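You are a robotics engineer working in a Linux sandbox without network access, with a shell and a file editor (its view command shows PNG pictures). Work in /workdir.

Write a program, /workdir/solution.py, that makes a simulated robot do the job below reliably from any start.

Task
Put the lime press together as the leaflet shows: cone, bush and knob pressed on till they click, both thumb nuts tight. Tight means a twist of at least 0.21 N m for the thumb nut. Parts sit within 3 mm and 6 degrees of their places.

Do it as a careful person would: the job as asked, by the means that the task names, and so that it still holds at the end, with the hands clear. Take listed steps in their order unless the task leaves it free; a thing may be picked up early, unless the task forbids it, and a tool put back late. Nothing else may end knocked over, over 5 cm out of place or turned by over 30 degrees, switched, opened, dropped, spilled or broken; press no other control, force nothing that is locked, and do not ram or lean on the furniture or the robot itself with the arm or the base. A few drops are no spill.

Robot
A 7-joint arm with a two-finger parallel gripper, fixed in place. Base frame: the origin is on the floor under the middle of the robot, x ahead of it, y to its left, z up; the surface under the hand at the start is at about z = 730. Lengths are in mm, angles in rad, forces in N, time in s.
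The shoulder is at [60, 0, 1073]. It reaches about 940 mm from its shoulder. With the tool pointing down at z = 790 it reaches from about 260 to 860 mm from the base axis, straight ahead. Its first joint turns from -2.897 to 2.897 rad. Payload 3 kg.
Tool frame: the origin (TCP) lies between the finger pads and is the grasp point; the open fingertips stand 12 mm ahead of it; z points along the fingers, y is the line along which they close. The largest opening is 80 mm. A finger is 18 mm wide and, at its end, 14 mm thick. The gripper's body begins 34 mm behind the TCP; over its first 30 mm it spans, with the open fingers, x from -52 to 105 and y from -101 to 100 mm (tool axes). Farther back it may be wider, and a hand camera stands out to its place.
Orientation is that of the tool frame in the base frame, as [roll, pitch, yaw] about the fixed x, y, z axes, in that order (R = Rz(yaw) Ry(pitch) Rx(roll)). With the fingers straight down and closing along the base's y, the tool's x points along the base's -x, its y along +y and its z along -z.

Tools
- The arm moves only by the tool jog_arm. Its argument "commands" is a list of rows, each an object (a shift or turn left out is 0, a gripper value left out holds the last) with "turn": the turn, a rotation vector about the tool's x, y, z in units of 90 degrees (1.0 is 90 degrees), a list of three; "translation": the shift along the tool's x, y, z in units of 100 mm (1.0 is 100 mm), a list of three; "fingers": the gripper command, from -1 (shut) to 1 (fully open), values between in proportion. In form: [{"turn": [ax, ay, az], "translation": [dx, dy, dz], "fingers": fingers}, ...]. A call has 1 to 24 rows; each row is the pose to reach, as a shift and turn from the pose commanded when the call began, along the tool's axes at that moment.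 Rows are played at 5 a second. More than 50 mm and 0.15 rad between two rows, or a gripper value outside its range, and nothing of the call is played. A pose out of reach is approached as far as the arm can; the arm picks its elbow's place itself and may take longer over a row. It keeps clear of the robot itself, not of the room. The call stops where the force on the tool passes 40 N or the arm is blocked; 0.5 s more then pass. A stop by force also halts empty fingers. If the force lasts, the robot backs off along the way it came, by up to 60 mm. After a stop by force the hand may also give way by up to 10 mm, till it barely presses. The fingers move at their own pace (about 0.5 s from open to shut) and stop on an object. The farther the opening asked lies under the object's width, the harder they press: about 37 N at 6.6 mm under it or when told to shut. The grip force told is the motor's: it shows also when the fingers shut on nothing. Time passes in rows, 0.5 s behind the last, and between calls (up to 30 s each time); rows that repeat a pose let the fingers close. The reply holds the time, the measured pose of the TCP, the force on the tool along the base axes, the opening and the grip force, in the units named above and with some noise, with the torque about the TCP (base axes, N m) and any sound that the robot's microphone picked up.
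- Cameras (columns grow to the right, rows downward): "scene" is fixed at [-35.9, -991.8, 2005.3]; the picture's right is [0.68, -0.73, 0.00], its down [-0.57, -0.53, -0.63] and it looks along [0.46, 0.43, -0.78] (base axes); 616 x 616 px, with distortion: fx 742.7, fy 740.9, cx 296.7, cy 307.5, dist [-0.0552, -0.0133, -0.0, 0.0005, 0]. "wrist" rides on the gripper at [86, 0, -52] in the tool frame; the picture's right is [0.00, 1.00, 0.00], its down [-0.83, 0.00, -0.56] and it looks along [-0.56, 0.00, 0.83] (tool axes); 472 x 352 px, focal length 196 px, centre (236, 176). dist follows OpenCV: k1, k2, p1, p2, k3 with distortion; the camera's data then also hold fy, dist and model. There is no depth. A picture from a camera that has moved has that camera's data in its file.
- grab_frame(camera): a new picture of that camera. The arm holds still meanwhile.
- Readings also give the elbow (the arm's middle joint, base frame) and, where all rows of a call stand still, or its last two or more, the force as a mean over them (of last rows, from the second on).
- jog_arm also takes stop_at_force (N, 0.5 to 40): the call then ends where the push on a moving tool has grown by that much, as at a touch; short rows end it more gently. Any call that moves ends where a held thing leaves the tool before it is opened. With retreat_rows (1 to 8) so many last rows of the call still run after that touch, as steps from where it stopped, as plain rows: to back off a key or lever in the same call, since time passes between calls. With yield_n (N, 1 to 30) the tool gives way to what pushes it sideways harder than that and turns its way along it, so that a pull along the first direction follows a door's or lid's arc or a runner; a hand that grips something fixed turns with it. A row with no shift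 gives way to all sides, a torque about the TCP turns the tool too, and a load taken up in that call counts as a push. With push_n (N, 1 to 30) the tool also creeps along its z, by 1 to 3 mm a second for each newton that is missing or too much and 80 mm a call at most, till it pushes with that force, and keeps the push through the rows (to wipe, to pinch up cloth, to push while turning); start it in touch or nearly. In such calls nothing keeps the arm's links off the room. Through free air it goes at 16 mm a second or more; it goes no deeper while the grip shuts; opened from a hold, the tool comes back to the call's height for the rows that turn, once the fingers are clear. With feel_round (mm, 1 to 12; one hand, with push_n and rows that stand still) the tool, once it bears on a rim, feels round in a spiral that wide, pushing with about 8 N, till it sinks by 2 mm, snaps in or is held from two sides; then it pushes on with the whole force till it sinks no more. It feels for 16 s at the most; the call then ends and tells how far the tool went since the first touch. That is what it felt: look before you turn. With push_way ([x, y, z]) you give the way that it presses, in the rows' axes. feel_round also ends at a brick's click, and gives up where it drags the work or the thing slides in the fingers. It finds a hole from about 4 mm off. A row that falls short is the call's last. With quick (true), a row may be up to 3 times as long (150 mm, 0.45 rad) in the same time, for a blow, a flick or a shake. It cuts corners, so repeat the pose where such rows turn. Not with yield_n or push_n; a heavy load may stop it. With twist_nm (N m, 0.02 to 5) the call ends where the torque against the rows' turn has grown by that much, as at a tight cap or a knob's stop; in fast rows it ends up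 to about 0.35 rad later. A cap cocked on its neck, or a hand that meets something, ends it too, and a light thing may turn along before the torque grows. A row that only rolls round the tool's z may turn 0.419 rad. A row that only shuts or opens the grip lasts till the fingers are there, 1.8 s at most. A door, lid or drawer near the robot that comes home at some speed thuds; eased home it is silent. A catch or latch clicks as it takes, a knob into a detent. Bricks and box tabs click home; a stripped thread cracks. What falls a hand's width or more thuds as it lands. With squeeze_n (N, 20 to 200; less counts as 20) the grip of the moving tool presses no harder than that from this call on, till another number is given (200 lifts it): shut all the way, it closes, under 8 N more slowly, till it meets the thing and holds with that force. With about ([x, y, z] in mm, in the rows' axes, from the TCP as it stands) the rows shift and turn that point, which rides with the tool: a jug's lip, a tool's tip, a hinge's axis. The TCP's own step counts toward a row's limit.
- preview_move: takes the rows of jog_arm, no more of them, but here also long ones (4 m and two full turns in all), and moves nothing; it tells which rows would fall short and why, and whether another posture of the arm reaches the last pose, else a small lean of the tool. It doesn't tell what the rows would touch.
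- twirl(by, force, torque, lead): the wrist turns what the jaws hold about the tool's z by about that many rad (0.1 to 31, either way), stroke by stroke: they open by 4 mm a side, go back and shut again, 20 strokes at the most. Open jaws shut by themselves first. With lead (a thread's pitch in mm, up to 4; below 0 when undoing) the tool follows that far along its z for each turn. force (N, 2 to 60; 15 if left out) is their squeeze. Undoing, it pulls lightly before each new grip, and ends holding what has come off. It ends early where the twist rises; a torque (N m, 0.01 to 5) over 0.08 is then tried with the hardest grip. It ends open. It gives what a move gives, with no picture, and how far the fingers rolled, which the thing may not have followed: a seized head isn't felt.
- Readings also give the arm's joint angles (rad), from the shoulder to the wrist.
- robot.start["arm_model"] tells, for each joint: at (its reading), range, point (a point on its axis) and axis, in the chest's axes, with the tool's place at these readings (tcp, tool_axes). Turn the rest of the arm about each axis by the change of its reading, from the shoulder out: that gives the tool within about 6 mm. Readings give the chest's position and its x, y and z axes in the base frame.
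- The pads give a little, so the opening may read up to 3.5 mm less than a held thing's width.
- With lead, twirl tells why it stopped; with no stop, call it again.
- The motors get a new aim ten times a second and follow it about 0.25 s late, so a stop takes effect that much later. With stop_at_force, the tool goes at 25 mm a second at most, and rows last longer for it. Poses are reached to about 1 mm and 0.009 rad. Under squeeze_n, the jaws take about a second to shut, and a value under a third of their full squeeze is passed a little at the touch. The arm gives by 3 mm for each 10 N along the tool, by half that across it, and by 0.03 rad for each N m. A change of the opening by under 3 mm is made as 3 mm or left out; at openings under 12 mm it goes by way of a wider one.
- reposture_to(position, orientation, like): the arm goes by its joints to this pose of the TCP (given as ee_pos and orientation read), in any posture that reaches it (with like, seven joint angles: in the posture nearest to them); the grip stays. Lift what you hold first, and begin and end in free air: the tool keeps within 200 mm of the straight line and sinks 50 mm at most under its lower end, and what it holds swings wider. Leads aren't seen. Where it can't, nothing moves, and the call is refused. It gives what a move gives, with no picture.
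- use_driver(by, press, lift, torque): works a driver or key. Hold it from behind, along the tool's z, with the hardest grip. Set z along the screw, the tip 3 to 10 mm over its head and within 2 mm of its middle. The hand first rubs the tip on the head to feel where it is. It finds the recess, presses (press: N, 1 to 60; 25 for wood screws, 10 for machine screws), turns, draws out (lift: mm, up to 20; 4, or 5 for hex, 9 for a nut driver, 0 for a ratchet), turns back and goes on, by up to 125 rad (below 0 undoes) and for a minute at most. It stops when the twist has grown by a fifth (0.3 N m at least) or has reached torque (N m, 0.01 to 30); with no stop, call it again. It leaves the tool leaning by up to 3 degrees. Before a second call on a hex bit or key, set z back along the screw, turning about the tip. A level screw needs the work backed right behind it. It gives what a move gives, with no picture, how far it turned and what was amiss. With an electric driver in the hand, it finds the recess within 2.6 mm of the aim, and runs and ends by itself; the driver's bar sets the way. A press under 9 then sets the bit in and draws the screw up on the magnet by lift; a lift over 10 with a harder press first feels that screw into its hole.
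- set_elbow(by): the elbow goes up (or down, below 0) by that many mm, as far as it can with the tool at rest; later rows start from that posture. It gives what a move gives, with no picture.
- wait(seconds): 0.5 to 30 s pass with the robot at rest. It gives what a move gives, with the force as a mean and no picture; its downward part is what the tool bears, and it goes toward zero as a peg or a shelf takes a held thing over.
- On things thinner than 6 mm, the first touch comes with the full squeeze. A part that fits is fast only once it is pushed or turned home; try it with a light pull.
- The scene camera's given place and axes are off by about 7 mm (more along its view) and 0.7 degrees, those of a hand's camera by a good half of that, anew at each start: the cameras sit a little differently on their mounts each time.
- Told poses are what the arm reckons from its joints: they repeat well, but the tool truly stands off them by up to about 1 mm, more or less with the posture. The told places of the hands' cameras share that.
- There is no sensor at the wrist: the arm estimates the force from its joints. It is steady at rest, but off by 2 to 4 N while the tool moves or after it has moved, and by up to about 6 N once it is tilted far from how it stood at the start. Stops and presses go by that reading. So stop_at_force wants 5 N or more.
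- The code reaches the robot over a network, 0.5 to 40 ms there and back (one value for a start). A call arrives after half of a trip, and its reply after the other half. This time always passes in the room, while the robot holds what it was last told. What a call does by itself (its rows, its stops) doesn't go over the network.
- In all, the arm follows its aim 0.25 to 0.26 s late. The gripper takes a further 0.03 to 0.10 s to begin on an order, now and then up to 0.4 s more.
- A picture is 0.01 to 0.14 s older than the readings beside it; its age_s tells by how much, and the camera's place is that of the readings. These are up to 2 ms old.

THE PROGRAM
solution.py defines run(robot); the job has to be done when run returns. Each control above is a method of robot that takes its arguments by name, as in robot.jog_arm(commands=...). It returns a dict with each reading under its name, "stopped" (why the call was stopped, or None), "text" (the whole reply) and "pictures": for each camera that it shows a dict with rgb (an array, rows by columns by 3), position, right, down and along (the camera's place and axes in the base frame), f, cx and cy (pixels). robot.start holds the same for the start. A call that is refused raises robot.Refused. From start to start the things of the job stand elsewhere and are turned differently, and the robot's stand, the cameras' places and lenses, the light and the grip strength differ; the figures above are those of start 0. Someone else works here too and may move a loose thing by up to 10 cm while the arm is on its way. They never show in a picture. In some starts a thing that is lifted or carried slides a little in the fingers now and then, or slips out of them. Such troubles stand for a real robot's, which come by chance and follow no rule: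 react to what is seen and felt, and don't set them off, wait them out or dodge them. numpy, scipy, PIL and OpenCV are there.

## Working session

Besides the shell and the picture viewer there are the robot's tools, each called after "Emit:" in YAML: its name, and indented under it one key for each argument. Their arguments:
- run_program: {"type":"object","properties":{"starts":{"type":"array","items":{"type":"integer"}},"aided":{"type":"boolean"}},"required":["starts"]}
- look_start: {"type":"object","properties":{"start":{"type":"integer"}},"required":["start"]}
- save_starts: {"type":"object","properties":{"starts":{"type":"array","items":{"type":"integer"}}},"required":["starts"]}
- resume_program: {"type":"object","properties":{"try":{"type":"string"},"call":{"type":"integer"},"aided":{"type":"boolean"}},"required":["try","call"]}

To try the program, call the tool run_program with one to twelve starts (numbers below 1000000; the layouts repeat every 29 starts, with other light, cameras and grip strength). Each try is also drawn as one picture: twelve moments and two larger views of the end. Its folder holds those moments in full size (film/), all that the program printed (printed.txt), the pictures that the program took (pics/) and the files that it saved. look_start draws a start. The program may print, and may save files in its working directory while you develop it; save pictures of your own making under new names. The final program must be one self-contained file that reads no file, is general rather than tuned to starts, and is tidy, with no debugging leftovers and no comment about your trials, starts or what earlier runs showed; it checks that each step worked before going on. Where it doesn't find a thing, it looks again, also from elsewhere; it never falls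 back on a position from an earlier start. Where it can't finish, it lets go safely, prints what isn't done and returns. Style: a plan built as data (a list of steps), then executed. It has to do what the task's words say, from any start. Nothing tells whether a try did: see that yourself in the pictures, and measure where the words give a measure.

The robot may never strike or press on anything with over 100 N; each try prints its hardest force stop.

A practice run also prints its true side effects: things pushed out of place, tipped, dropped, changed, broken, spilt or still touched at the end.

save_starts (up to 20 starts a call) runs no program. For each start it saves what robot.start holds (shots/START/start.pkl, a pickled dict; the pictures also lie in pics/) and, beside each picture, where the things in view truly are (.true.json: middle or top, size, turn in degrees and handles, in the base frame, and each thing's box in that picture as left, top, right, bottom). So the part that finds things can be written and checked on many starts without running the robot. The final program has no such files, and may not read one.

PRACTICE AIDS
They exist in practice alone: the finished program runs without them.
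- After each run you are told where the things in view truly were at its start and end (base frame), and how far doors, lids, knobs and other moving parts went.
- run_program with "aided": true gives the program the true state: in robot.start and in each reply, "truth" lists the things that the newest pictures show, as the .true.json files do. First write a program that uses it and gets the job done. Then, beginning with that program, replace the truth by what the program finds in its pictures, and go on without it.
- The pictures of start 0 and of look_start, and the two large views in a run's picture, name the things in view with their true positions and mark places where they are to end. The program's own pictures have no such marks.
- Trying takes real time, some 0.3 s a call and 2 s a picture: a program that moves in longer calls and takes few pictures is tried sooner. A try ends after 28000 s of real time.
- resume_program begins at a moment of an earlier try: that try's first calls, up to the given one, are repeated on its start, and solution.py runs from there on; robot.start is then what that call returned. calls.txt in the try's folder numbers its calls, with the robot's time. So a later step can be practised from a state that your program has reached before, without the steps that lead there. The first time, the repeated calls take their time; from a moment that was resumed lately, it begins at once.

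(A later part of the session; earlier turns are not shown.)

```bash
cd /workdir; cat dev/src/i_fit.py dev/src/j_plan.py
```

```text
# ---------------------------------------------------------------- putting parts together

class Fitter:
    """Carries out the steps of the leaflet: place, press and tighten."""

    NUDGES = ((0, 0), (0, 0), (-1, 0), (1, 0), (-2, 0), (2, 0), (0, 1), (0, -1),
              (-1.2, 1.2), (1.2, -1.2), (-1.2, -1.2), (1.2, 1.2))
    PUSHES = (14, 20, 25, 30, 30)
    TWIST, PROOF, SNUG, PITCH = 0.4, 0.32, 0.08, 1.25

    def __init__(self, hands):
        self.hands, self.scout, self.mover = hands, hands.scout, hands.mover
        self.arm, self.bench, self.eye = hands.arm, hands.bench, hands.eye

    def over(self, seat, height, spin=0.0):
        """The pose of a part at a height over its seat."""
        return self.bench.stand.pose @ frame((0, seat.y, height), spin * UP)

    def height(self):
        """How high the load's foot is above the stand's."""
        return (self.arm.pose @ self.mover.grip)[2, 3] - self.bench.top

    def line_up(self, seat):
        """Brings the load over its seat; tells its spin there and how low the hand can take it."""
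        part, grip = self.mover.load, self.mover.grip
        spins = np.arange(24) * PI / 12 if part.round else (PI / 2, -PI / 2)
        options = list(product(seat.height + seat.proud + np.arange(13), spins))
        goals = [self.over(seat, *option) @ inv(grip) for option in options]
        costs = [0.3 * (height - seat.height) for height, _ in options]
        rises = [max(seat.entry + 22, 130) - height for height, _ in options]
        approach = self.mover.choose(goals, costs, min(80, part.width + 12), rises, close=self.bench.press)
        if approach is None:
            raise Trouble(f"the {part.name} can't be seated with this grip")
        self.mover.travel(approach)
        lowest = inv(self.bench.stand.pose) @ approach.goal @ grip
        note('line up', round(heading(lowest[:3, 0]) / DEG), 'drop', round(lowest[2, 3] - seat.height - seat.proud), 'cost', round(approach.cost, 2))
        return heading(lowest[:3, 0]), lowest[2, 3]

    def measure(self, seat):
        """Measures the load and the press in the same pictures; tells how far off the seat's axis to aim."""
        hover, pictures = self.arm.aim, []
        for side in seat.peeks:
            self.mover.slide(hover @ frame((0, side, 0)))
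            pictures.append(self.eye.snap())
            self.hands.check_grip(pictures[-1])
        self.mover.slide(hover)
        if self.hands.skew > 2.5 * self.hands.STRAIGHT:
            raise Trouble(f"the {seat.part} has turned in the fingers")
        self.scout.track_press(pictures, (0, seat.y, seat.height))
        if seat.onto == "stand":
            return np.zeros(3)
        mate = next((part for part in self.bench.press[1:] if part.name == seat.onto), Body(STUD, self.over(seat, 0)))
        others = [part for part in self.bench.press[1:] if part is not mate]
        pose = self.eye.fit(mate, (0.8, 0.8, 0, 0.004, 0.004, 0), pictures, others, (4, 2.5, 1.5))
        note('mate', round(self.eye.likeness(Body(mate.shape, pose), pictures, others), 2), (pose - mate.pose)[:2, 3])
        along = (self.bench.top + seat.entry - pose[2, 3]) / pose[2, 2]
        return apply(pose, along * UP) - self.over(seat, seat.entry)[:3, 3]

    def insert(self, seat):
        """Lowers the load to its seat, lifting it clear and aiming anew wherever it is held up."""
        spin, lowest = self.line_up(seat)

        def hand(height, shift):
            return shifted(self.over(seat, height, spin), shift) @ inv(self.mover.grip)

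        if self.height() > seat.entry + 30:
            self.mover.slide(hand(seat.entry + 22, self.measure(seat)))
        for count, nudge in enumerate(self.NUDGES):
            nudge = self.arm.pose[:3, :2] @ nudge * (1, 1, 0)
            aside = self.measure(seat) + nudge
            self.mover.slide(hand(seat.entry + 6, aside))
            if self.mover.feel(hand(max(seat.entry - 10, lowest), aside)) and seat.entry - 10 > lowest:
                self.mover.feel(hand(lowest, nudge))
            note('insert', aside[:2], 'short by', round(self.height() - lowest, 1), self.arm.state['contact_force'])
            if lowest + 2.5 < self.height() < lowest + 12:
                self.arm.push_down(8)
                note('pushed', round(self.height() - lowest, 1), self.arm.state['contact_force'])
            if self.height() < lowest + min(3 + 0.4 * count, 4.5):
                return
            self.mover.slide(shifted(self.arm.aim, (seat.entry + 22 - self.height()) * UP), step=9)
        raise Trouble(f"the {seat.part} doesn't go into its place")

    def sits(self, part, seat, *heights):
        """Tells by sight whether the part sits level at one of the heights over the seat."""
        part.seat, part.pose = None, self.over(seat, heights[0], PI / 2)
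        pictures = self.scout.look_at(part)
        self.scout.track_press(pictures, (0, seat.y, seat.height))
        others, play = self.bench.things(but=[part]), 0 if part.round else 0.02

        def fit(height, spread):
            start = Body(part.shape, self.over(seat, height, PI / 2))
            body = Body(part.shape, self.eye.fit(start, spread, pictures, others, (6, 4, 2.5, 1.5)))
            return self.eye.likeness(body, pictures, others), norm(body.middle - start.middle), body.pose

        level, off, pose = max((fit(height, (1, 1, 0, 0, 0, play)) for height in heights), key=lambda fit: fit[0])
        free, _, part.pose = fit(np.mean(heights), (3, 3, 3, 0.06, 0.06, play))
        note('sits', part.name, np.round([level, free], 2), round(off, 1), part)
        if level > max(0.22, 0.6 * free) and off < 3:
            part.seat, part.pose = seat, pose
        return part.seat is seat

    def nearest(self, seat, lost=np.inf):
        """The nearest loose part for the seat and its distance; a lost one counts as that far off."""
        spot = self.over(seat, seat.height)[:3, 3]
        ways = {part: lost if part.pose is None else norm(part.middle - spot)
                for part in self.bench.parts if part.name == seat.part and not part.seat}
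        return min(ways.items(), key=lambda way: way[1])

    def place(self, seat):
        """Puts the nearest loose part of its kind into the seat."""
        part, _ = self.nearest(seat)
        self.hands.fetch(part)
        self.arm.clicked = False
        self.insert(seat)
        self.hands.release()
        self.mover.slide(shifted(self.arm.aim, 45 * UP))
        if not self.sits(part, seat, seat.height + seat.proud):
            raise Trouble(f"the {part.name} doesn't sit in its place")

    def come_down_on(self, part, height, gap):
        """Lowers the upright hand till its TCP is on a seated part's axis, at a height above its foot."""
        goals = [hand_frame(part.pose[:3, 3] + (height + 2) * UP, yaw) for yaw in np.arange(24) * PI / 12]
        approach = self.mover.choose(goals, 0, gap, 45, close=self.bench.press)
        if approach is None:
            raise Trouble(f"the {part.name} can't be reached")
        goal = shifted(approach.goal, self.hands.reach_for(part, approach) - 2 * UP)
        self.arm.set_gap(gap)
        self.mover.slide(shifted(goal, 20 * UP))
        if not self.mover.feel(goal, within=4.5):
            raise Trouble(f"the fingers met something on the way to the {part.name}")

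    def reverse(self, seat):
        """Takes the seat's part off again, and the one that it should click into, and turns that one over."""
        for part in map(self.bench.part_in, (seat, seat.catch)):
            part.seat = None
            self.hands.pick(part, self.hands.grasp(part))
            self.hands.stage()
        self.hands.turn_over(part)

    def press(self, seat):
        """Presses on the part till it clicks, with a fingertip either side of the rod where that stands out."""
        part = self.bench.part_in(seat)
        top = part.shape.points[:, 2].max()
        self.come_down_on(part, top + FINGERTIP, 15 if seat.height + top < seat.entry else 0)
        for force in self.PUSHES:
            if not self.arm.clicked:
                self.arm.push_down(force)
        part.fast = self.arm.clicked
        note('pressed', self.arm.pose[2, 3], self.arm.state['contact_force'], part.fast)
        self.mover.slide(shifted(self.arm.aim, 45 * UP))
        if not part.fast:
            if seat.catch:
                self.reverse(seat)
            raise Trouble(f"the {part.name} didn't click")
        part.pose = shifted(part.pose, -seat.proud * UP)

    def resists_twist(self, part):
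        """Grips the nut hard and turns it on slowly; tells whether the twist rises to what is wanted."""
        spare = self.mover.linkage.range[6].mean() - self.arm.posture[6]
        self.mover.slide(self.arm.aim @ frame(turn=np.clip(spare, -0.7, 0) * UP))
        self.arm.set_gap(0)
        if self.arm.gap < part.width - 7:
            raise Trouble(f"the fingers missed the {part.name}")
        rows = [{"turn": [0, 0, 0.02 * count]} for count in range(1, 21)]
        self.arm.command("jog_arm", commands=rows, twist_nm=self.PROOF)
        note('proof', self.arm.state['stopped'], self.arm.state['ft_torque'], self.arm.gap)
        resists = self.arm.stopped_by("torque")
        if resists:
            self.arm.slide(self.arm.aim @ frame(turn=self.SNUG * UP))
        self.arm.set_gap(part.width + 12)
        return resists

    def is_tight(self, part):
        """The arm's sense of twist drifts, so the nut has to resist three times running."""
        return all(self.resists_twist(part) for _ in range(3))

    def tighten(self, seat):
        """Runs the nut down its stud till the twist shows that it is tight."""
        part = self.bench.part_in(seat)
        self.come_down_on(part, part.hold, part.width + 10)
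        left = (part.pose[2, 3] - self.bench.top - seat.height) / self.PITCH * 2 * PI
        tight = left < 20 and self.is_tight(part)
        for _ in range(5):
            if not tight:
                turn = float(np.clip(left + 6, 6, 24))
                self.arm.command("twirl", by=turn, force=20, torque=self.TWIST, lead=self.PITCH)
                note('twirl', round(turn), self.arm.pose[:3, 3], self.arm.state['stopped'], self.arm.state.get('fingers rolled'), self.arm.state['contact_force'])
                left -= self.arm.state.get("fingers rolled", turn)
                tight = self.is_tight(part)
        self.mover.slide(shifted(self.arm.aim, 45 * UP))
        part.fast = self.sits(part, seat, seat.height) and tight
        if not part.fast:
            raise Trouble(f"the {part.name} isn't tight")

    def perform(self, action, seat):
        if self.mover.load:
            self.hands.stage()
        getattr(self, action)(seat)

    def is_done(self, action, seat):
        part = self.bench.part_in(seat)
        return part is not None and (action == "place" or part.fast)

    def check_seat(self, seat):
        """Looks whether the seat still holds its part, or whether one has dropped into it."""
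        part = self.bench.part_in(seat)
        part, distance = (part, 0) if part else self.nearest(seat, lost=0)
        if distance < 75 and not part.fast:
            pose = part.pose
            if not self.sits(part, seat, *spaced(seat.height + seat.proud, seat.height, 2)):
                part.pose = pose

    def recover(self, seat):
        """Gets the hand clear and empty after trouble at a seat, and looks how things stand."""
        self.mover.failures.append(self.mover.target)
        if not self.mover.load and self.arm.gap > 4:
            self.arm.set_gap(self.arm.gap + 8 * (self.arm.state["grasp_force"] > 5))
        if self.arm.aim[2, 3] < self.bench.top + 260:
            self.mover.feel(shifted(self.arm.aim, 30 * UP), 15)
        if self.mover.load:
            self.hands.stage()
        self.scout.take_stock()
        self.check_seat(seat)
        all_found = all(part.pose is not None for part in self.bench.parts)
        if all_found and not self.bench.part_in(seat) and len(self.bench.press) > 1:
            self.check_seat(self.bench.press[-1].seat)


# ---------------------------------------------------------------- the plan

KIT = (
    dict(name="cup", shape=CUP, width=58, waists=(40, 25, 12), hold=46),
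    dict(name="sieve", shape=SIEVE, width=58, waists=(16,), hold=21.8),
    dict(name="cone", shape=CONE, width=36, waists=(11,), hold=17, ends=(0,)),
    dict(name="plunger", shape=PLUNGER, width=10, waists=(90, 110, 70), hold=104, ends=(0,), lies=103),
    dict(name="cross bar", shape=BAR, width=32, waists=(8,), hold=13.2, ends=(0, 90), round=False,
         spans=(0, -35, 35, -70, 70)),
    dict(name="bush", shape=BUSH, width=28, waists=(15.5,), hold=23),
    dict(name="thumb nut", shape=NUT, width=29.6, waists=(11.5,), hold=14.5),
    dict(name="thumb nut", shape=NUT, width=29.6, waists=(11.5,), hold=14.5),
    dict(name="knob", shape=KNOB, width=38, waists=(20,), hold=21),
)

IN_RING = Seat("cup", onto="stand", entry=22, height=14)
ON_CUP = Seat("sieve", onto="cup", entry=74, height=66)
IN_SIEVE = Seat("cone", onto="sieve", entry=92, height=80, proud=1)
ON_CONE = Seat("plunger", onto="cone", entry=116, height=80)
ON_POSTS = Seat("cross bar", onto="stand", entry=205, height=150, peeks=(-45, 45))
IN_BAR = Seat("bush", onto="plunger", entry=205, height=152, proud=1, catch=ON_POSTS)
RIGHT_STUD = Seat("thumb nut", onto="stud", entry=175, height=162, proud=7, y=-POST_Y)
LEFT_STUD = Seat("thumb nut", onto="stud", entry=175, height=162, proud=7, y=POST_Y)
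ON_ROD = Seat("knob", onto="plunger", entry=205, height=195, proud=1.5)

PLAN = (
    ("place", IN_RING),
    ("place", ON_CUP),
    ("place", IN_SIEVE),
    ("press", IN_SIEVE),
    ("place", ON_CONE),
    ("place", ON_POSTS),
    ("place", IN_BAR),
    ("press", IN_BAR),
    ("place", RIGHT_STUD),
    ("tighten", RIGHT_STUD),
    ("place", LEFT_STUD),
    ("tighten", LEFT_STUD),
    ("place", ON_ROD),
    ("press", ON_ROD),
)

TRIES = 8


def attempt(action, *arguments):
    """Runs an action; tells whether it went without trouble."""
    try:
        action(*arguments)
    except (Trouble, ValueError) as trouble:
        print(f"Trouble: {trouble}")
        return False
    return True


def run(robot):
    mover = Mover(Arm(robot), Bench([Part(pose=None, **entry) for entry in KIT]))
    scout = Scout(mover)
    fitter = Fitter(Hands(scout))
    tries, left = dict.fromkeys(PLAN, 0), list(PLAN)
    if any(attempt(scout.begin) for _ in range(3)):
        while left and tries[left[0]] < TRIES:
            action, seat = left[0]
            tries[action, seat] += 1
            if not attempt(fitter.perform, action, seat):
                any(attempt(fitter.recover, seat) for _ in range(3))
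            left = [step for step in PLAN if not fitter.is_done(*step)]
        if mover.load:
            attempt(fitter.hands.let_go)
        attempt(fitter.hands.restore_stand)
        attempt(mover.travel, mover.perch)
    for action, seat in left:
        print(f"Not done: {action} the {seat.part}")
    if not left:
        print("The lime press is put together.")
```

```bash
cd /workdir; cut -c1-220 runs/067_start25/notes.txt | head -120; cat runs/067_start25/printed.txt
```

```text
[3] hover 0.6 [ 0.4  -0.74  0.  ] cost 0.43 lean 0
[12] pressed 927.6 [-6.7, -1.1, 28.1] False
[17] hover 0.44 [-0.2   1.41  0.  ] cost 0.31 lean 0
[20] gap 26.6
[23] stage [671.12 189.81 765.5 ] cost 0.58 tilt 0
[34] hover 0.43 [ 0.32 -0.26  0.  ] cost 3.08 lean 0
[37] gap 31.6
[39] grip [0.56 0.55 0.6  0.6 ] [35.04  0.   13.48  0.  ] [34.47  0.03 13.91 -0.25]
[40] stage [ 582.22 -166.54  756.48] cost 2.36 tilt 0
[50] inspect cross bar 0.77 [ 582.7 -200.7  748.7] t0 (true [583.0, -200.0, 748.0] t180)
[50] find thumb nut 0.22 [ 678.4 -480.7  755.4] t78 (true [849.0, -195.0, 750.0] t0)
[54] hover 0.69 [ 0.36 -0.68  0.  ] cost 16.46 lean 12
[57] gap 31.8
[59] grip [0.41 0.55 0.62 0.62] [   0.08    0.      3.33 -167.97] [  -1.21    0.13    4.4  -167.95]
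[60] stage [ 582.05 -198.54  758.77] cost 9.85 tilt 180
[67] hover 0.69 [-0.07  2.6   0.  ] cost 15.65 lean 19
[70] gap 31.8
[72] grip [0.28 0.38 0.43 0.43] [  -0.14    0.      3.27 -161.02] [  -0.51    0.07    4.4  -161.31]
[73] stage [ 582.13 -210.65  829.69] cost 5.91 tilt 90
[93] hover 0.35 [-1.25  0.21 -1.11] cost 2.37 lean 69
[97] gap 31.9
[99] grip [0.22 0.33 0.38 0.22] [ 4.11  0.   12.55 20.94] [ 3.98  0.2  12.96 20.59]
[100] grip [0.44 0.33 0.38 0.23] [ 3.98  0.2  12.96 20.59] [ 3.98  0.15 12.96 20.59]
[100] stage [ 582.34 -193.12  828.66] cost 5.96 tilt 90
[108] hover 0.36 [-0.08 -0.04 -0.83] cost 2.29 lean 69
[112] gap 31.9
[114] grip [0.36 0.35 0.39 0.23] [ 4.49  0.   12.71 20.99] [ 4.51  0.12 12.96 20.64]
[115] stage [ 582.32 -192.93  828.11] cost 5.96 tilt 90
[119] ## Trouble: the bush didn't click
[133] stock 0.63 0.64 [-0.09  0.3 ]
[133] find thumb nut 0.21 [836.8 430.7 745. ] t74 (true [849.0, -195.0, 750.0] t0)
[137] inspect cross bar 0.06 [ 560.  -171.6  750.6] t0 (true [582.0, -201.0, 827.0] t90)
[137] find cross bar 0.07 [505.4 -97.9 747.8] t0 (true [582.0, -201.0, 827.0] t90)
[137] find thumb nut 0.17 [ 346.8 -142.5  788.1] t40 (true [849.0, -195.0, 750.0] t0)
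[147] find cross bar 0.06 [ 650.2 -133.6  747.8] t0 (true [582.0, -201.0, 827.0] t90)
[147] find thumb nut 0.13 [ 579.5 -195.2  750.7] t0 (true [849.0, -195.0, 750.0] t0)
[155] find cross bar 0.07 [ 602.4 -275.3  749.3] t0 (true [582.0, -201.0, 827.0] t90)
[155] find thumb nut 0.14 [ 581.2 -195.6  750.4] t0 (true [849.0, -195.0, 750.0] t0)
[161] find cross bar 0.1 [ 528.6 -472.9  757.4] t90 (true [582.0, -201.0, 827.0] t90)
[161] find thumb nut 0.14 [893.3 429.5 738.9] t0 (true [849.0, -195.0, 750.0] t0)
[169] find cross bar 0.09 [ 585.4 -263.4  751.2] t0 (true [582.0, -201.0, 827.0] t90)
[169] find thumb nut 0.2 [800.4 430.5 750.4] t0 (true [849.0, -195.0, 750.0] t0)
[179] find cross bar 0.06 [ 657.6 -126.8  748.1] t0 (true [582.0, -201.0, 827.0] t90)
[179] find thumb nut 0.14 [ 869.5 -429.9  750.4] t180 (true [849.0, -195.0, 750.0] t0)
[186] find cross bar 0.09 [ 529.1 -472.3  754.9] t90 (true [582.0, -201.0, 827.0] t90)
[186] find thumb nut 0.13 [747.8  32.2 749.5] t180 (true [849.0, -195.0, 750.0] t0)
[186] ## Trouble: the cross bar can't be found
[195] stock 0.65 0.66 [-0.24  0.37]
[195] find cross bar 0.07 [ 603.5 -279.5  746.8] t0 (true [582.0, -201.0, 827.0] t90)
[195] find thumb nut 0.16 [ 581.3 -195.1  750.9] t0 (true [849.0, -195.0, 750.0] t0)
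[199] sits cross bar [0.   0.01] 0.6 [730.5 -51.7 906.9] t6 (true [582.0, -201.0, 827.0] t90)
[205] find cross bar 0.06 [ 591.8 -278.6  756.8] t8 (true [582.0, -201.0, 827.0] t90)
[205] find thumb nut 0.17 [ 688.2 -486.7  751.4] t0 (true [849.0, -195.0, 750.0] t0)
[213] find cross bar 0.09 [ 590.  -263.1  751.1] t0 (true [582.0, -201.0, 827.0] t90)
[213] find thumb nut 0.14 [ 582.4 -193.8  751.7] t0 (true [849.0, -195.0, 750.0] t0)
[223] find cross bar 0.06 [ 660.2 -127.7  747.9] t0 (true [582.0, -201.0, 827.0] t90)
[223] find thumb nut 0.13 [748.3  37.  750.1] t0 (true [849.0, -195.0, 750.0] t0)
[230] find cross bar 0.08 [ 591.6 -279.1  749.3] t0 (true [582.0, -201.0, 827.0] t90)
[230] find thumb nut 0.15 [ 690.9 -487.1  751.3] t0 (true [849.0, -195.0, 750.0] t0)
[238] find cross bar 0.07 [ 603.  -278.1  747.2] t0 (true [582.0, -201.0, 827.0] t90)
[238] find thumb nut 0.14 [ 581.1 -194.9  750.2] t0 (true [849.0, -195.0, 750.0] t0)
[246] find cross bar 0.09 [ 585.3 -263.4  751.5] t0 (true [582.0, -201.0, 827.0] t90)
[246] find thumb nut 0.16 [ 871.7 -426.5  750.8] t0 (true [849.0, -195.0, 750.0] t0)
[252] find cross bar 0.08 [ 591.3 -278.8  748.8] t0 (true [582.0, -201.0, 827.0] t90)
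[252] find thumb nut 0.16 [ 687.9 -487.1  751.4] t0 (true [849.0, -195.0, 750.0] t0)
[252] ## Trouble: the cross bar can't be found
[263] stock 0.64 0.64 [-0.29 -0.23]
[263] find cross bar 0.05 [ 652.5 -133.6  747.6] t0 (true [582.0, -201.0, 827.0] t90)
[263] find thumb nut 0.14 [ 870.7 -430.3  750.7] t180 (true [849.0, -195.0, 750.0] t0)
[267] sits cross bar [0.   0.01] 0.3 [735.9 -55.6 894.7] t3 (true [582.0, -201.0, 827.0] t90)
[273] find cross bar 0.07 [ 395.5 -190.2  734.3] t0 (true [582.0, -201.0, 827.0] t90)
[273] find thumb nut 0.2 [ 695.9 -475.7  758.7] t70 (true [849.0, -195.0, 750.0] t0)
[281] find cross bar 0.07 [ 602.2 -274.3  749.5] t0 (true [582.0, -201.0, 827.0] t90)
[281] find thumb nut 0.14 [ 897.6 -409.6  762.8] t78 (true [849.0, -195.0, 750.0] t0)
[289] find cross bar 0.1 [ 585.4 -264.   750.6] t0 (true [582.0, -201.0, 827.0] t90)
[289] find thumb nut 0.2 [802.2 431.5 750.5] t0 (true [849.0, -195.0, 750.0] t0)
[295] find cross bar 0.06 [ 577.3 -279.5  751.2] t0 (true [582.0, -201.0, 827.0] t90)
[295] find thumb nut 0.15 [785.2 -22.2 749.8] t180 (true [849.0, -195.0, 750.0] t0)
[305] find cross bar 0.05 [ 604.6 -272.9  750. ] t0 (true [582.0, -201.0, 827.0] t90)
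[305] find thumb nut 0.13 [ 579.6 -196.3  751.2] t0 (true [849.0, -195.0, 750.0] t0)
[313] find cross bar 0.07 [ 602.3 -275.   748.6] t0 (true [582.0, -201.0, 827.0] t90)
[313] find thumb nut 0.13 [ 581.1 -195.2  750.6] t0 (true [849.0, -195.0, 750.0] t0)
[319] find cross bar 0.07 [ 394.2 -190.4  734.2] t0 (true [582.0, -201.0, 827.0] t90)
[319] find thumb nut 0.22 [869.8 386.9 749.9] t0 (true [849.0, -195.0, 750.0] t0)
[319] ## Trouble: the cross bar can't be found
[328] stock 0.64 0.65 [-0.06  0.3 ]
[328] find cross bar 0.1 [ 586.  -263.6  748.1] t0 (true [582.0, -201.0, 827.0] t90)
[328] find thumb nut 0.22 [801.9 432.1 750.5] t0 (true [849.0, -195.0, 750.0] t0)
[332] sits cross bar [0.   0.01] 0.3 [731.3 -50.9 907.9] t4 (true [582.0, -201.0, 827.0] t90)
[341] find cross bar 0.13 [ 574.3 -540.7  746.4] t65 (true [582.0, -201.0, 827.0] t90)
[341] find thumb nut 0.15 [785.5  28.5 750.2] t180 (true [849.0, -195.0, 750.0] t0)
[352] find cross bar 0.05 [ 650.5 -133.   747.7] t0 (true [582.0, -201.0, 827.0] t90)
[352] find thumb nut 0.13 [ 870.2 -429.7  750.6] t180 (true [849.0, -195.0, 750.0] t0)
[360] find cross bar 0.07 [ 602.1 -274.3  749.7] t0 (true [582.0, -201.0, 827.0] t90)
[360] find thumb nut 0.15 [ 581.2 -195.6  751.1] t0 (true [849.0, -195.0, 750.0] t0)
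[369] find cross bar 0.2 [ 531.3 -542.   751.6] t90 (true [582.0, -201.0, 827.0] t90)
[369] find thumb nut 0.15 [785.4  28.4 750.7] t180 (true [849.0, -195.0, 750.0] t0)
[378] find cross bar 0.1 [ 585.1 -263.2  750.3] t0 (true [582.0, -201.0, 827.0] t90)
[378] find thumb nut 0.26 [803.7 431.7 750.6] t0 (true [849.0, -195.0, 750.0] t0)
[388] find cross bar 0.05 [ 650.  -135.9  748.7] t0 (true [582.0, -201.0, 827.0] t90)
[388] find thumb nut 0.15 [746.   37.5 749.7] t0 (true [849.0, -195.0, 750.0] t0)
[398] find cross bar 0.21 [ 537.8 -563.1  745. ] t1 (true [582.0, -201.0, 827.0] t90)
[398] find thumb nut 0.15 [786.1  28.5 750.3] t180 (true [849.0, -195.0, 750.0] t0)
[398] ## Trouble: the cross bar can't be found
[408] stock 0.66 0.66 [-0.26  0.18]
[408] find cross bar 0.06 [ 602.3 -274.2  750.1] t0 (true [582.0, -201.0, 827.0] t90)
[408] find thumb nut 0.14 [ 729.1 -477.1  759. ] t73 (true [849.0, -195.0, 750.0] t0)
[412] sits cross bar [0. 0.] 0.3 [733.8 -55.1 894.4] t3 (true [582.0, -201.0, 827.0] t90)
cpu 397 pics 128 calls 413
[119] ## Trouble: the bush didn't click
[186] ## Trouble: the cross bar can't be found
[252] ## Trouble: the cross bar can't be found
[319] ## Trouble: the cross bar can't be found
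[398] ## Trouble: the cross bar can't be found
RESULT FAIL 413
```

```bash
cd /workdir; cut -c1-200 runs/070_start2/notes.txt | head -50; echo; cut -c1-200 runs/071_start7/notes.txt | head -50
```

```text
[10] inspect cross bar 0.41 [824.6  -6.9 757.1] t89 (true [825.0, -7.0, 758.0] t90)
[18] hover 0.81 [ 0.04 -0.05 -0.17] cost 1.55 lean 10
[21] draw [ -0. -80.   0.] [ 0.3   0.26 -1.65] [-2.4, 1.8, -0.9]
[22] pressing [-2.9, 2.1, 7.2] [828.7 -19.9 787.7]
[23] drawn [-3.2, 1.1, 7.8] [ 829.  -100.3  787.5] None
[29] inspect cross bar 0.55 [826.9 -87.8 757.4] t89 (true [827.0, -88.0, 758.0] t90)
[33] hover 0.79 [-0.3   0.21 -0.18] cost 0.88 lean 0
[36] draw [-84.85 -84.85   0.  ] [ 0.05  0.34 -1.61] [-1.7, 2.4, -0.2]
[37] pressing [-4.8, 2.8, 8.2] [ 833.4 -111.7  785.5]
[38] drawn [-1.5, 3.5, 7.8] [ 750.1 -197.5  785.5] None
[43] inspect cross bar 0.56 [ 744.7 -173.5  757.7] t90 (true [745.0, -173.0, 758.0] t90)
[47] inspect thumb nut 0.62 [ 688.6 -133.3  750.1] t0 (true [689.0, -133.0, 750.0] t0)
[50] hover 0.64 [0.07 0.47 0.  ] cost 0.08 lean 0
[53] gap 29.1
[56] stage [581.12 259.05 756.4 ] cost 0.7 tilt 0
[68] inspect cross bar 0.57 [ 744.7 -173.   757.5] t90 (true [745.0, -173.0, 758.0] t90)
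[71] hover 0.76 [-0.64 -0.12 -0.93] cost 0.85 lean 0
[74] draw [-36.96  15.31   0.  ] [ 0.77  0.09 -0.97] [-0.8, -0.3, -0.2]
[75] pressing [-1.7, 0.6, 8.5] [ 751.1 -197.5  785.6]
[76] drawn [1.5, -0.2, 7.7] [ 715.6 -182.9  785.6] None
[81] inspect cross bar 0.47 [ 711.9 -159.1  757.3] t81 (true [710.0, -159.0, 758.0] t90)
[84] hover 0.41 [ 0.41  0.52 -0.98] cost 0.86 lean 0
[87] draw [15.31 36.96  0.  ] [ 0.22 -0.39 -0.97] [-1.2, 0.3, -0.1]
[88] pressing [-3.4, 0.4, 8.6] [ 718.8 -183.4  785.4]
[89] drawn [-2.1, -0.8, 7.8] [ 734.9 -146.5  785.5] None
[95] inspect cross bar 0.41 [ 731.3 -131.1  756.7] t80 (true [726.0, -122.0, 758.0] t90)
[100] inspect thumb nut 0.78 [641.4  19.7 750. ] t0 (true [642.0, 20.0, 750.0] t0)
[104] hover 0.44 [ 0.29 -0.31  0.  ] cost 0.1 lean 0
[107] gap 29.1
[110] stage [582.5  -70.89 756.6 ] cost 0.89 tilt 0
[122] inspect cross bar 0.34 [ 725.7 -110.9  756.6] t83 (true [726.0, -122.0, 758.0] t90)
[125] hover 0.3 [-1.54 -1.22 -6.05] cost 0.88 lean 0
[125] ## Trouble: the cross bar isn't where it was
[134] stock 0.68 0.7 [-0.22  0.29]
[134] find cross bar 0.21 [ 730.9 -118.6  745. ] t90 (true [726.0, -122.0, 758.0] t90)
[138] sits cross bar [0.   0.01] 2.9 [723.9  58.7 892.4] t5 (true [726.0, -122.0, 758.0] t90)
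[144] find cross bar 0.41 [ 726.5 -122.3  757.6] t91 (true [726.0, -122.0, 758.0] t90)
[149] inspect cross bar 0.39 [ 731.8 -131.   756.4] t79 (true [726.0, -122.0, 758.0] t90)
[152] hover 0.31 [-1.47  0.97  1.18] cost 0.89 lean 0
[155] draw [-36.96  15.31   0.  ] [ 1.3  -0.27 -2.23] [-1.2, 1.8, -0.4]
[156] pressing [-1.1, 2.1, 7.5] [ 737.3 -154.7  785.5]
[157] drawn [-0.2, -0.5, 8.0] [ 700.9 -140.1  785.3] None
[162] inspect cross bar 0.48 [ 690.6 -107.8  757.3] t90 (true [691.0, -108.0, 758.0] t90)
[166] inspect thumb nut 0.79 [582.3 -70.9 750. ] t0 (true [583.0, -71.0, 750.0] t0)
[169] hover 0.87 [0.06 0.37 0.  ] cost 0.08 lean 0
[172] gap 29.1
[175] stage [581.85 -71.39 756.7 ] cost 1.08 tilt 0
[183] inspect cross bar 0.58 [ 690.5 -107.8  757.3] t89 (true [691.0, -108.0, 758.0] t90)
[188] inspect thumb nut 0.82 [582.1 -71.6 749.9] t0 (true [582.0, -71.0, 750.0] t0)
[191] hover 0.84 [-0.09  0.25  0.  ] cost 0.07 lean 0

[7] find cross bar 0.14 [809.  -68.5 760.9] t0 (true [758.0, -106.0, 762.0] t179)
[15] find cross bar 0.11 [808.9 -71.  763.1] t26 (true [758.0, -106.0, 762.0] t179)
[25] find cross bar 0.15 [808.2 -78.8 711.3] t4 (true [758.0, -106.0, 762.0] t179)
[32] find cross bar 0.13 [809.  -69.7 765.9] t25 (true [758.0, -106.0, 762.0] t179)
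[40] find cross bar 0.71 [ 760. -105.  758.] t0 (true [758.0, -106.0, 762.0] t179)
[51] inspect cross bar 0.73 [ 760.6 -104.3  759.7] t0 (true [758.0, -106.0, 762.0] t179)
[67] slid [  0.38 154.99   0.  ] True True 13.3 [1.6, -13.0, 1.5] None [ 0.7   0.   -0.69 68.   -0.17 60.  ]
[78] track [0.56 0.58] [-2.39 -0.75] -2.81 rough [-2.51 -0.61] [680.82  96.38]
[83] inspect cross bar 0.0 [754.4 -77.7 759. ] t9 (true [756.0, 16.0, 762.0] t179)
[83] find cross bar 0.14 [817.8  26.7 761.4] t0 (true [756.0, 16.0, 762.0] t179)
[91] find cross bar 0.13 [828.2  27.8 761. ] t0 (true [756.0, 16.0, 762.0] t179)
[101] find cross bar 0.14 [828.1  28.5 759.6] t0 (true [756.0, 16.0, 762.0] t179)
[107] find cross bar 0.12 [826.8  28.6 761.6] t0 (true [756.0, 16.0, 762.0] t179)
[115] find cross bar 0.57 [755.2  16.2 760.5] t0 (true [756.0, 16.0, 762.0] t179)
[120] inspect cross bar 0.69 [755.4  17.8 761.3] t0 (true [756.0, 16.0, 762.0] t179)
[140] slid [  0.34 135.32   0.  ] True True 13.3 [0.2, -11.9, 0.3] None [  0.65   0.     0.74 -68.    -0.17  60.  ]
[152] track [0.58 0.58] [-1.57 -1.13] 0.57 rough [-1.52 -1.05] [678.9 225.1]
[157] inspect cross bar 0.0 [769.7  42.3 760. ] t90 (true [754.0, 135.0, 761.0] t178)
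[157] find cross bar 0.14 [817.2 138.  761.7] t0 (true [754.0, 135.0, 761.0] t178)
[165] find cross bar 0.12 [816.  136.9 764. ] t0 (true [754.0, 135.0, 761.0] t178)
[175] find cross bar 0.11 [817.9 137.5 760.2] t0 (true [754.0, 135.0, 761.0] t178)
[181] find cross bar 0.11 [826.8 138.3 762.5] t10 (true [754.0, 135.0, 761.0] t178)
[189] find cross bar 0.1 [816.1 138.6 762.5] t0 (true [754.0, 135.0, 761.0] t178)
[197] find cross bar 0.1 [825.5 136.8 764.7] t0 (true [754.0, 135.0, 761.0] t178)
[203] find cross bar 0.1 [826.6 138.2 761.3] t3 (true [754.0, 135.0, 761.0] t178)
[203] ## Trouble: the cross bar can't be found
[214] stock 0.53 0.54 [-0.49 -0.42]
[214] find cross bar 0.11 [831.1 138.7 759.1] t0 (true [754.0, 135.0, 761.0] t178)
[218] sits cross bar [0.01 0.01] 1.4 [682.2 218.7 894.2] t1 (true [754.0, 135.0, 761.0] t178)
[224] find cross bar 0.12 [817.8 139.4 755.6] t0 (true [754.0, 135.0, 761.0] t178)
[232] find cross bar 0.1 [805.2 137.9 761.3] t3 (true [754.0, 135.0, 761.0] t178)
[240] find cross bar 0.1 [816.5 137.7 763.2] t0 (true [754.0, 135.0, 761.0] t178)
[246] find cross bar 0.13 [818.  139.4 755.6] t0 (true [754.0, 135.0, 761.0] t178)
[256] find cross bar 0.11 [830.4 138.5 758.2] t0 (true [754.0, 135.0, 761.0] t178)
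[265] find cross bar 0.1 [827.1 137.9 762.9] t0 (true [754.0, 135.0, 761.0] t178)
[271] find cross bar 0.12 [818.  139.6 755.7] t0 (true [754.0, 135.0, 761.0] t178)
[271] ## Trouble: the cross bar can't be found
[280] stock 0.54 0.54 [-0.25  0.25]
[280] find cross bar 0.11 [816.5 137.5 763.7] t0 (true [754.0, 135.0, 761.0] t178)
[284] track [0.51 0.52] [-0.99  0.72] -0.1 rough [-0.87  0.68] [677.87 225.52]
[284] sits cross bar [0.01 0.01] 0.5 [677.7 229.2 900.7] t8 (true [754.0, 135.0, 761.0] t178)
[290] find cross bar 0.11 [816.7 138.1 760.7] t0 (true [754.0, 135.0, 761.0] t178)
[300] find cross bar 0.11 [829.1 138.7 760. ] t0 (true [754.0, 135.0, 761.0] t178)
[309] find cross bar 0.09 [826.8 138.4 762.2] t0 (true [754.0, 135.0, 761.0] t178)
[315] find cross bar 0.12 [816.4 138.6 760.7] t0 (true [754.0, 135.0, 761.0] t178)
[323] find cross bar 0.11 [816.7 137.4 762.8] t0 (true [754.0, 135.0, 761.0] t178)
[333] find cross bar 0.1 [830.3 139.  759.1] t0 (true [754.0, 135.0, 761.0] t178)
[339] find cross bar 0.11 [816.9 138.4 760.5] t0 (true [754.0, 135.0, 761.0] t178)
[339] ## Trouble: the cross bar can't be found
[348] stock 0.5 0.57 [ 1.12 -0.31]
```

```bash
cd /workdir; cat /tmp/t62.py; echo ------; cat /tmp/t74.py; echo -----; cat dev/b9.sh; cat dev/x9.py | cut -c1-200 | head -60; echo ----; cat dev/x10.py; echo; cat dev/sub.py
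```

```text
exec(open('/workdir/dev/lib.py').read())
def ses(d,src,step):
    L=load(d); s=[s for s in pickle.load(open(f'/workdir/runs/{src}/states.pkl','rb')).values() if s['step']==step][0]
    st=dict(L[0][2]); st['pictures']=st['pictures'] if 'wrist' in st['pictures'] else L[1][2]['pictures']; arm=Arm(FakeRobot(st)); bench=Bench([Part(pose=None,**e) for e in KIT]); mover=Mover(arm,bench); scout=Scout(mover); f=Fitter(Hands(scout)); seats=[x for _,x in PLAN]
    bench.set_site(s['site']); bench.stand.pose=s['stand']; mover.perch=Approach(**s['perch']); scout.eye.mount,scout.eye.told_mount,scout.eye.bleed=s['eye']
    for p,(pose,k,fast) in zip(bench.parts,s['parts']): p.pose,p.seat,p.fast=pose,None if k is None else seats[k],fast
    gaps={}; gap=80
    for i,(n,kw,e,tag) in enumerate(L): gap=e.get('finger_gap',gap); gaps[i]=gap
    def pic(i):
        p=Picture(L[i][2]['pictures']['wrist'],scout.eye,gaps[i]); p.truth=L[i][2].get('truth'); p.i=i; return p
    return f,L,pic,[i for i,l in enumerate(L) if l[0]=='grab_frame']
if __name__=='__main__':
    f,L,pic,idx=ses('runs/051_start1025','049_start1025',4); print(idx[:14])
    P=[pic(i) for i in idx[1:12]]; print([t for t in P[3].truth if t['name']=='plunger'])
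    ims=[label(draw(p,[],scale=3,size=320,at=np.array([808,-78,760.])),str(p.i)) if 0 else draw(p,[],scale=3,size=320,at=np.array([808,-78,760.])) for p in P[:8]]
    cv2.imwrite('/workdir/v/a.png',np.vstack([np.hstack(ims[:4]),np.hstack(ims[4:8])]))
------
exec(open('/workdir/dev/lib.py').read())
ims=[]
for a in sys.argv[1:]:
    r,name,i0=a.split('@'); L=load('runs/'+r); c=None; cand=[]
    for j in range(int(i0),min(int(i0)+90,len(L))):
        if L[j][0]!='grab_frame': continue
        T=[x for x in L[j][2]['truth'] if name in x['name']]
        if not T: continue
        c=np.array(T[0]['centre']); p=L[j][2]['pictures']['wrist']; d=c-p['position']; u=p['cx']+p['f']*(d@p['right'])/(d@p['along']); v=p['cy']+p['f']*(d@p['down'])/(d@p['along'])
        if 40<u<430 and 40<v<240: cand.append((norm(d),j,u,v,p,np.array(p['along'])))
    out=[]
    for d,j,u,v,p,al in sorted(cand,key=lambda c:c[0]):
        if len(out)<3 and all(norm(al-b)>.3 for b in out):
            out.append(al); w=int(p['f']*240/d); im=cv2.getRectSubPix(br(p['rgb'])[:,:,::-1].copy(),(w,w),(float(u),float(v)))
            ims.append(label(cv2.resize(im,(330,330),interpolation=cv2.INTER_CUBIC),f'{r[4:]} {j}'))
    ims+= [ims[0]*0]*(3-len(out))
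sheet(ims,3)
-----
#!/bin/sh
# b9.sh RUN@CALL ... : harness that resumes from the state saved at (or first after) that call; prints the call to resume at
cd /workdir; python3 - "$@" <<'EOP'
import sys,pickle,base64,numpy as np
out=[]
for a in sys.argv[1:]:
    r,c=a.split('@'); S=pickle.load(open(f'runs/{r}/states.pkl','rb')); L=pickle.load(open(f'runs/{r}/rec.pkl','rb'))
    k=min(k for k in S if k>=int(c)); s=dict(S[k]); j=k
    while 'joint angles' not in L[j][2]: j-=1
    s['q']=np.array(L[j][2]['joint angles']); out.append(s); print(r,'resume at',j,'step',s['step'],'load',s['load'])
open('/tmp/idx.py','w').write(f'_IDX = {base64.b64encode(pickle.dumps(out))}\n')
EOP
./build.sh /tmp/idx.py dev/x9.py
import base64 as _b64
def _run(robot):
    """resume from a saved state; runs until the saved step's seat is filled (or the whole plan with _WHOLE)"""
    q = np.array(robot.start['joint angles']); s = min(_pk.loads(_b64.b64decode(_IDX)), key=lambda s: norm(s['q'] - q))
    robot.start['pictures'] = robot.grab_frame(camera='wrist')['pictures']
    bench = Bench([Part(pose=None, **entry) for entry in KIT]); mover = Mover(Arm(robot), bench)
    scout = Scout(mover); fitter = Fitter(Hands(scout)); seats = [x for _, x in PLAN]
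    bench.set_site(s['site']); bench.stand.pose = s['stand']; mover.perch = Approach(**s['perch']); scout.surveys = 1
    scout.eye.mount, scout.eye.told_mount, scout.eye.bleed = s['eye']
    for p, (pose, k, fast) in zip(bench.parts, s['parts']): p.pose, p.seat, p.fast = pose, None if k is None else seats[k], fast
    steps = [st for st in PLAN[:s['step'] + 1] if st[0] != 'tighten']; tries = dict.fromkeys(steps, 0)
    left = [st for st in steps if not fitter.is_done(*st)]
    while left and tries[left[0]] < 4:
        action, seat = left[0]; tries[action, seat] += 1
        if not attempt(fitter.perform, action, seat): any(attempt(fitter.recover, seat) for _ in range(3))
        left = [st for st in steps if not fitter.is_done(*st)]
    attempt(fitter.hands.restore_stand)
    _print('RESULT', 'FAIL' if left else 'ok', len(robot.log))
----
_line_up = Fitter.line_up; _travel = Mover.travel; _dropped = {}; _rng = []; _flag = []
def _drop_line_up(self, seat):
    if not _rng: _rng.append(np.random.default_rng(int(abs(self.arm.robot.start['pictures']['scene']['position'][0]) * 100)))
    _flag[:] = [seat] if seat not in _dropped and seat.part in PARTS else []
    try: return _line_up(self, seat)
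    finally: _flag[:] = []
def _drop_travel(self, approach):
    route = _flag and self.route(self.arm.posture, approach.posture, self.hand_points(self.arm.gap))
    if not route: return _travel(self, approach)
    rng = _rng[0]; seat = _flag.pop(); part = self.load; rise, sink, posture = route
    self.slide(shifted(self.arm.aim, rise)); q0 = self.arm.posture
    qs = np.linspace(q0, posture, 201); ps = self.linkage.links(qs)[:, 6] @ self.linkage.tool
    back = rng.uniform(-40, 130); way = norm(ps[:, :3, 3] - ps[-1, :3, 3], axis=1)
    if back > 0:
        k = int(np.argmin(np.abs(way - back - 30))); k2 = int(np.argmin(np.abs(way - max(back - 30, 0))))
        self.swing(ps[k], qs[k]); shift = self.arm.aim[:3, :3].T @ (ps[k2] - ps[k])[:3, 3] / 100
    else:
        self.swing(shifted(approach.hover, sink), posture); shift = self.arm.aim[:3, :3].T @ (-sink * rng.uniform(0, .4) + (*rng.uniform(-4, 4, 2), 0)) / 100
    g = float(min(80, part.width + 12) / 40 - 1)
    self.arm.command('jog_arm', commands=[dict(translation=(shift * .5).tolist(), fingers=g), dict(translation=shift.tolist(), fingers=g)])
    self.load = None; part.pose = None; self.arm.robot.wait(seconds=2); self.arm.robot.grab_frame(camera='wrist')
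    _dropped[seat] = len(_R.log); note('===== DROP', part.name, round(back), round(self.arm.aim[2, 3]))
    raise Trouble(f"the {part.name} was let fall")
Fitter.line_up = _drop_line_up; Mover.travel = _drop_travel
def _no_tighten(self, seat): self.bench.part_in(seat).fast = True
Fitter.tighten = _no_tighten
TRIES = 5
PARTS = [e['name'] for e in KIT]
_print0 = _print
def _print(*a):
    if 'let fall' not in str(a[0]): _print0(*a)

def sub(f,a,b):
    f='/workdir/dev/src/'+f; s=open(f).read(); assert s.count(a)>=1,(f,a); open(f,'w').write(s.replace(a,b))
def cut(f,a,b,new):
    f='/workdir/dev/src/'+f; s=open(f).read(); i=s.index(a); j=s.index(b,i+1) if b else len(s); open(f,'w').write(s[:i]+new+s[j:])
```

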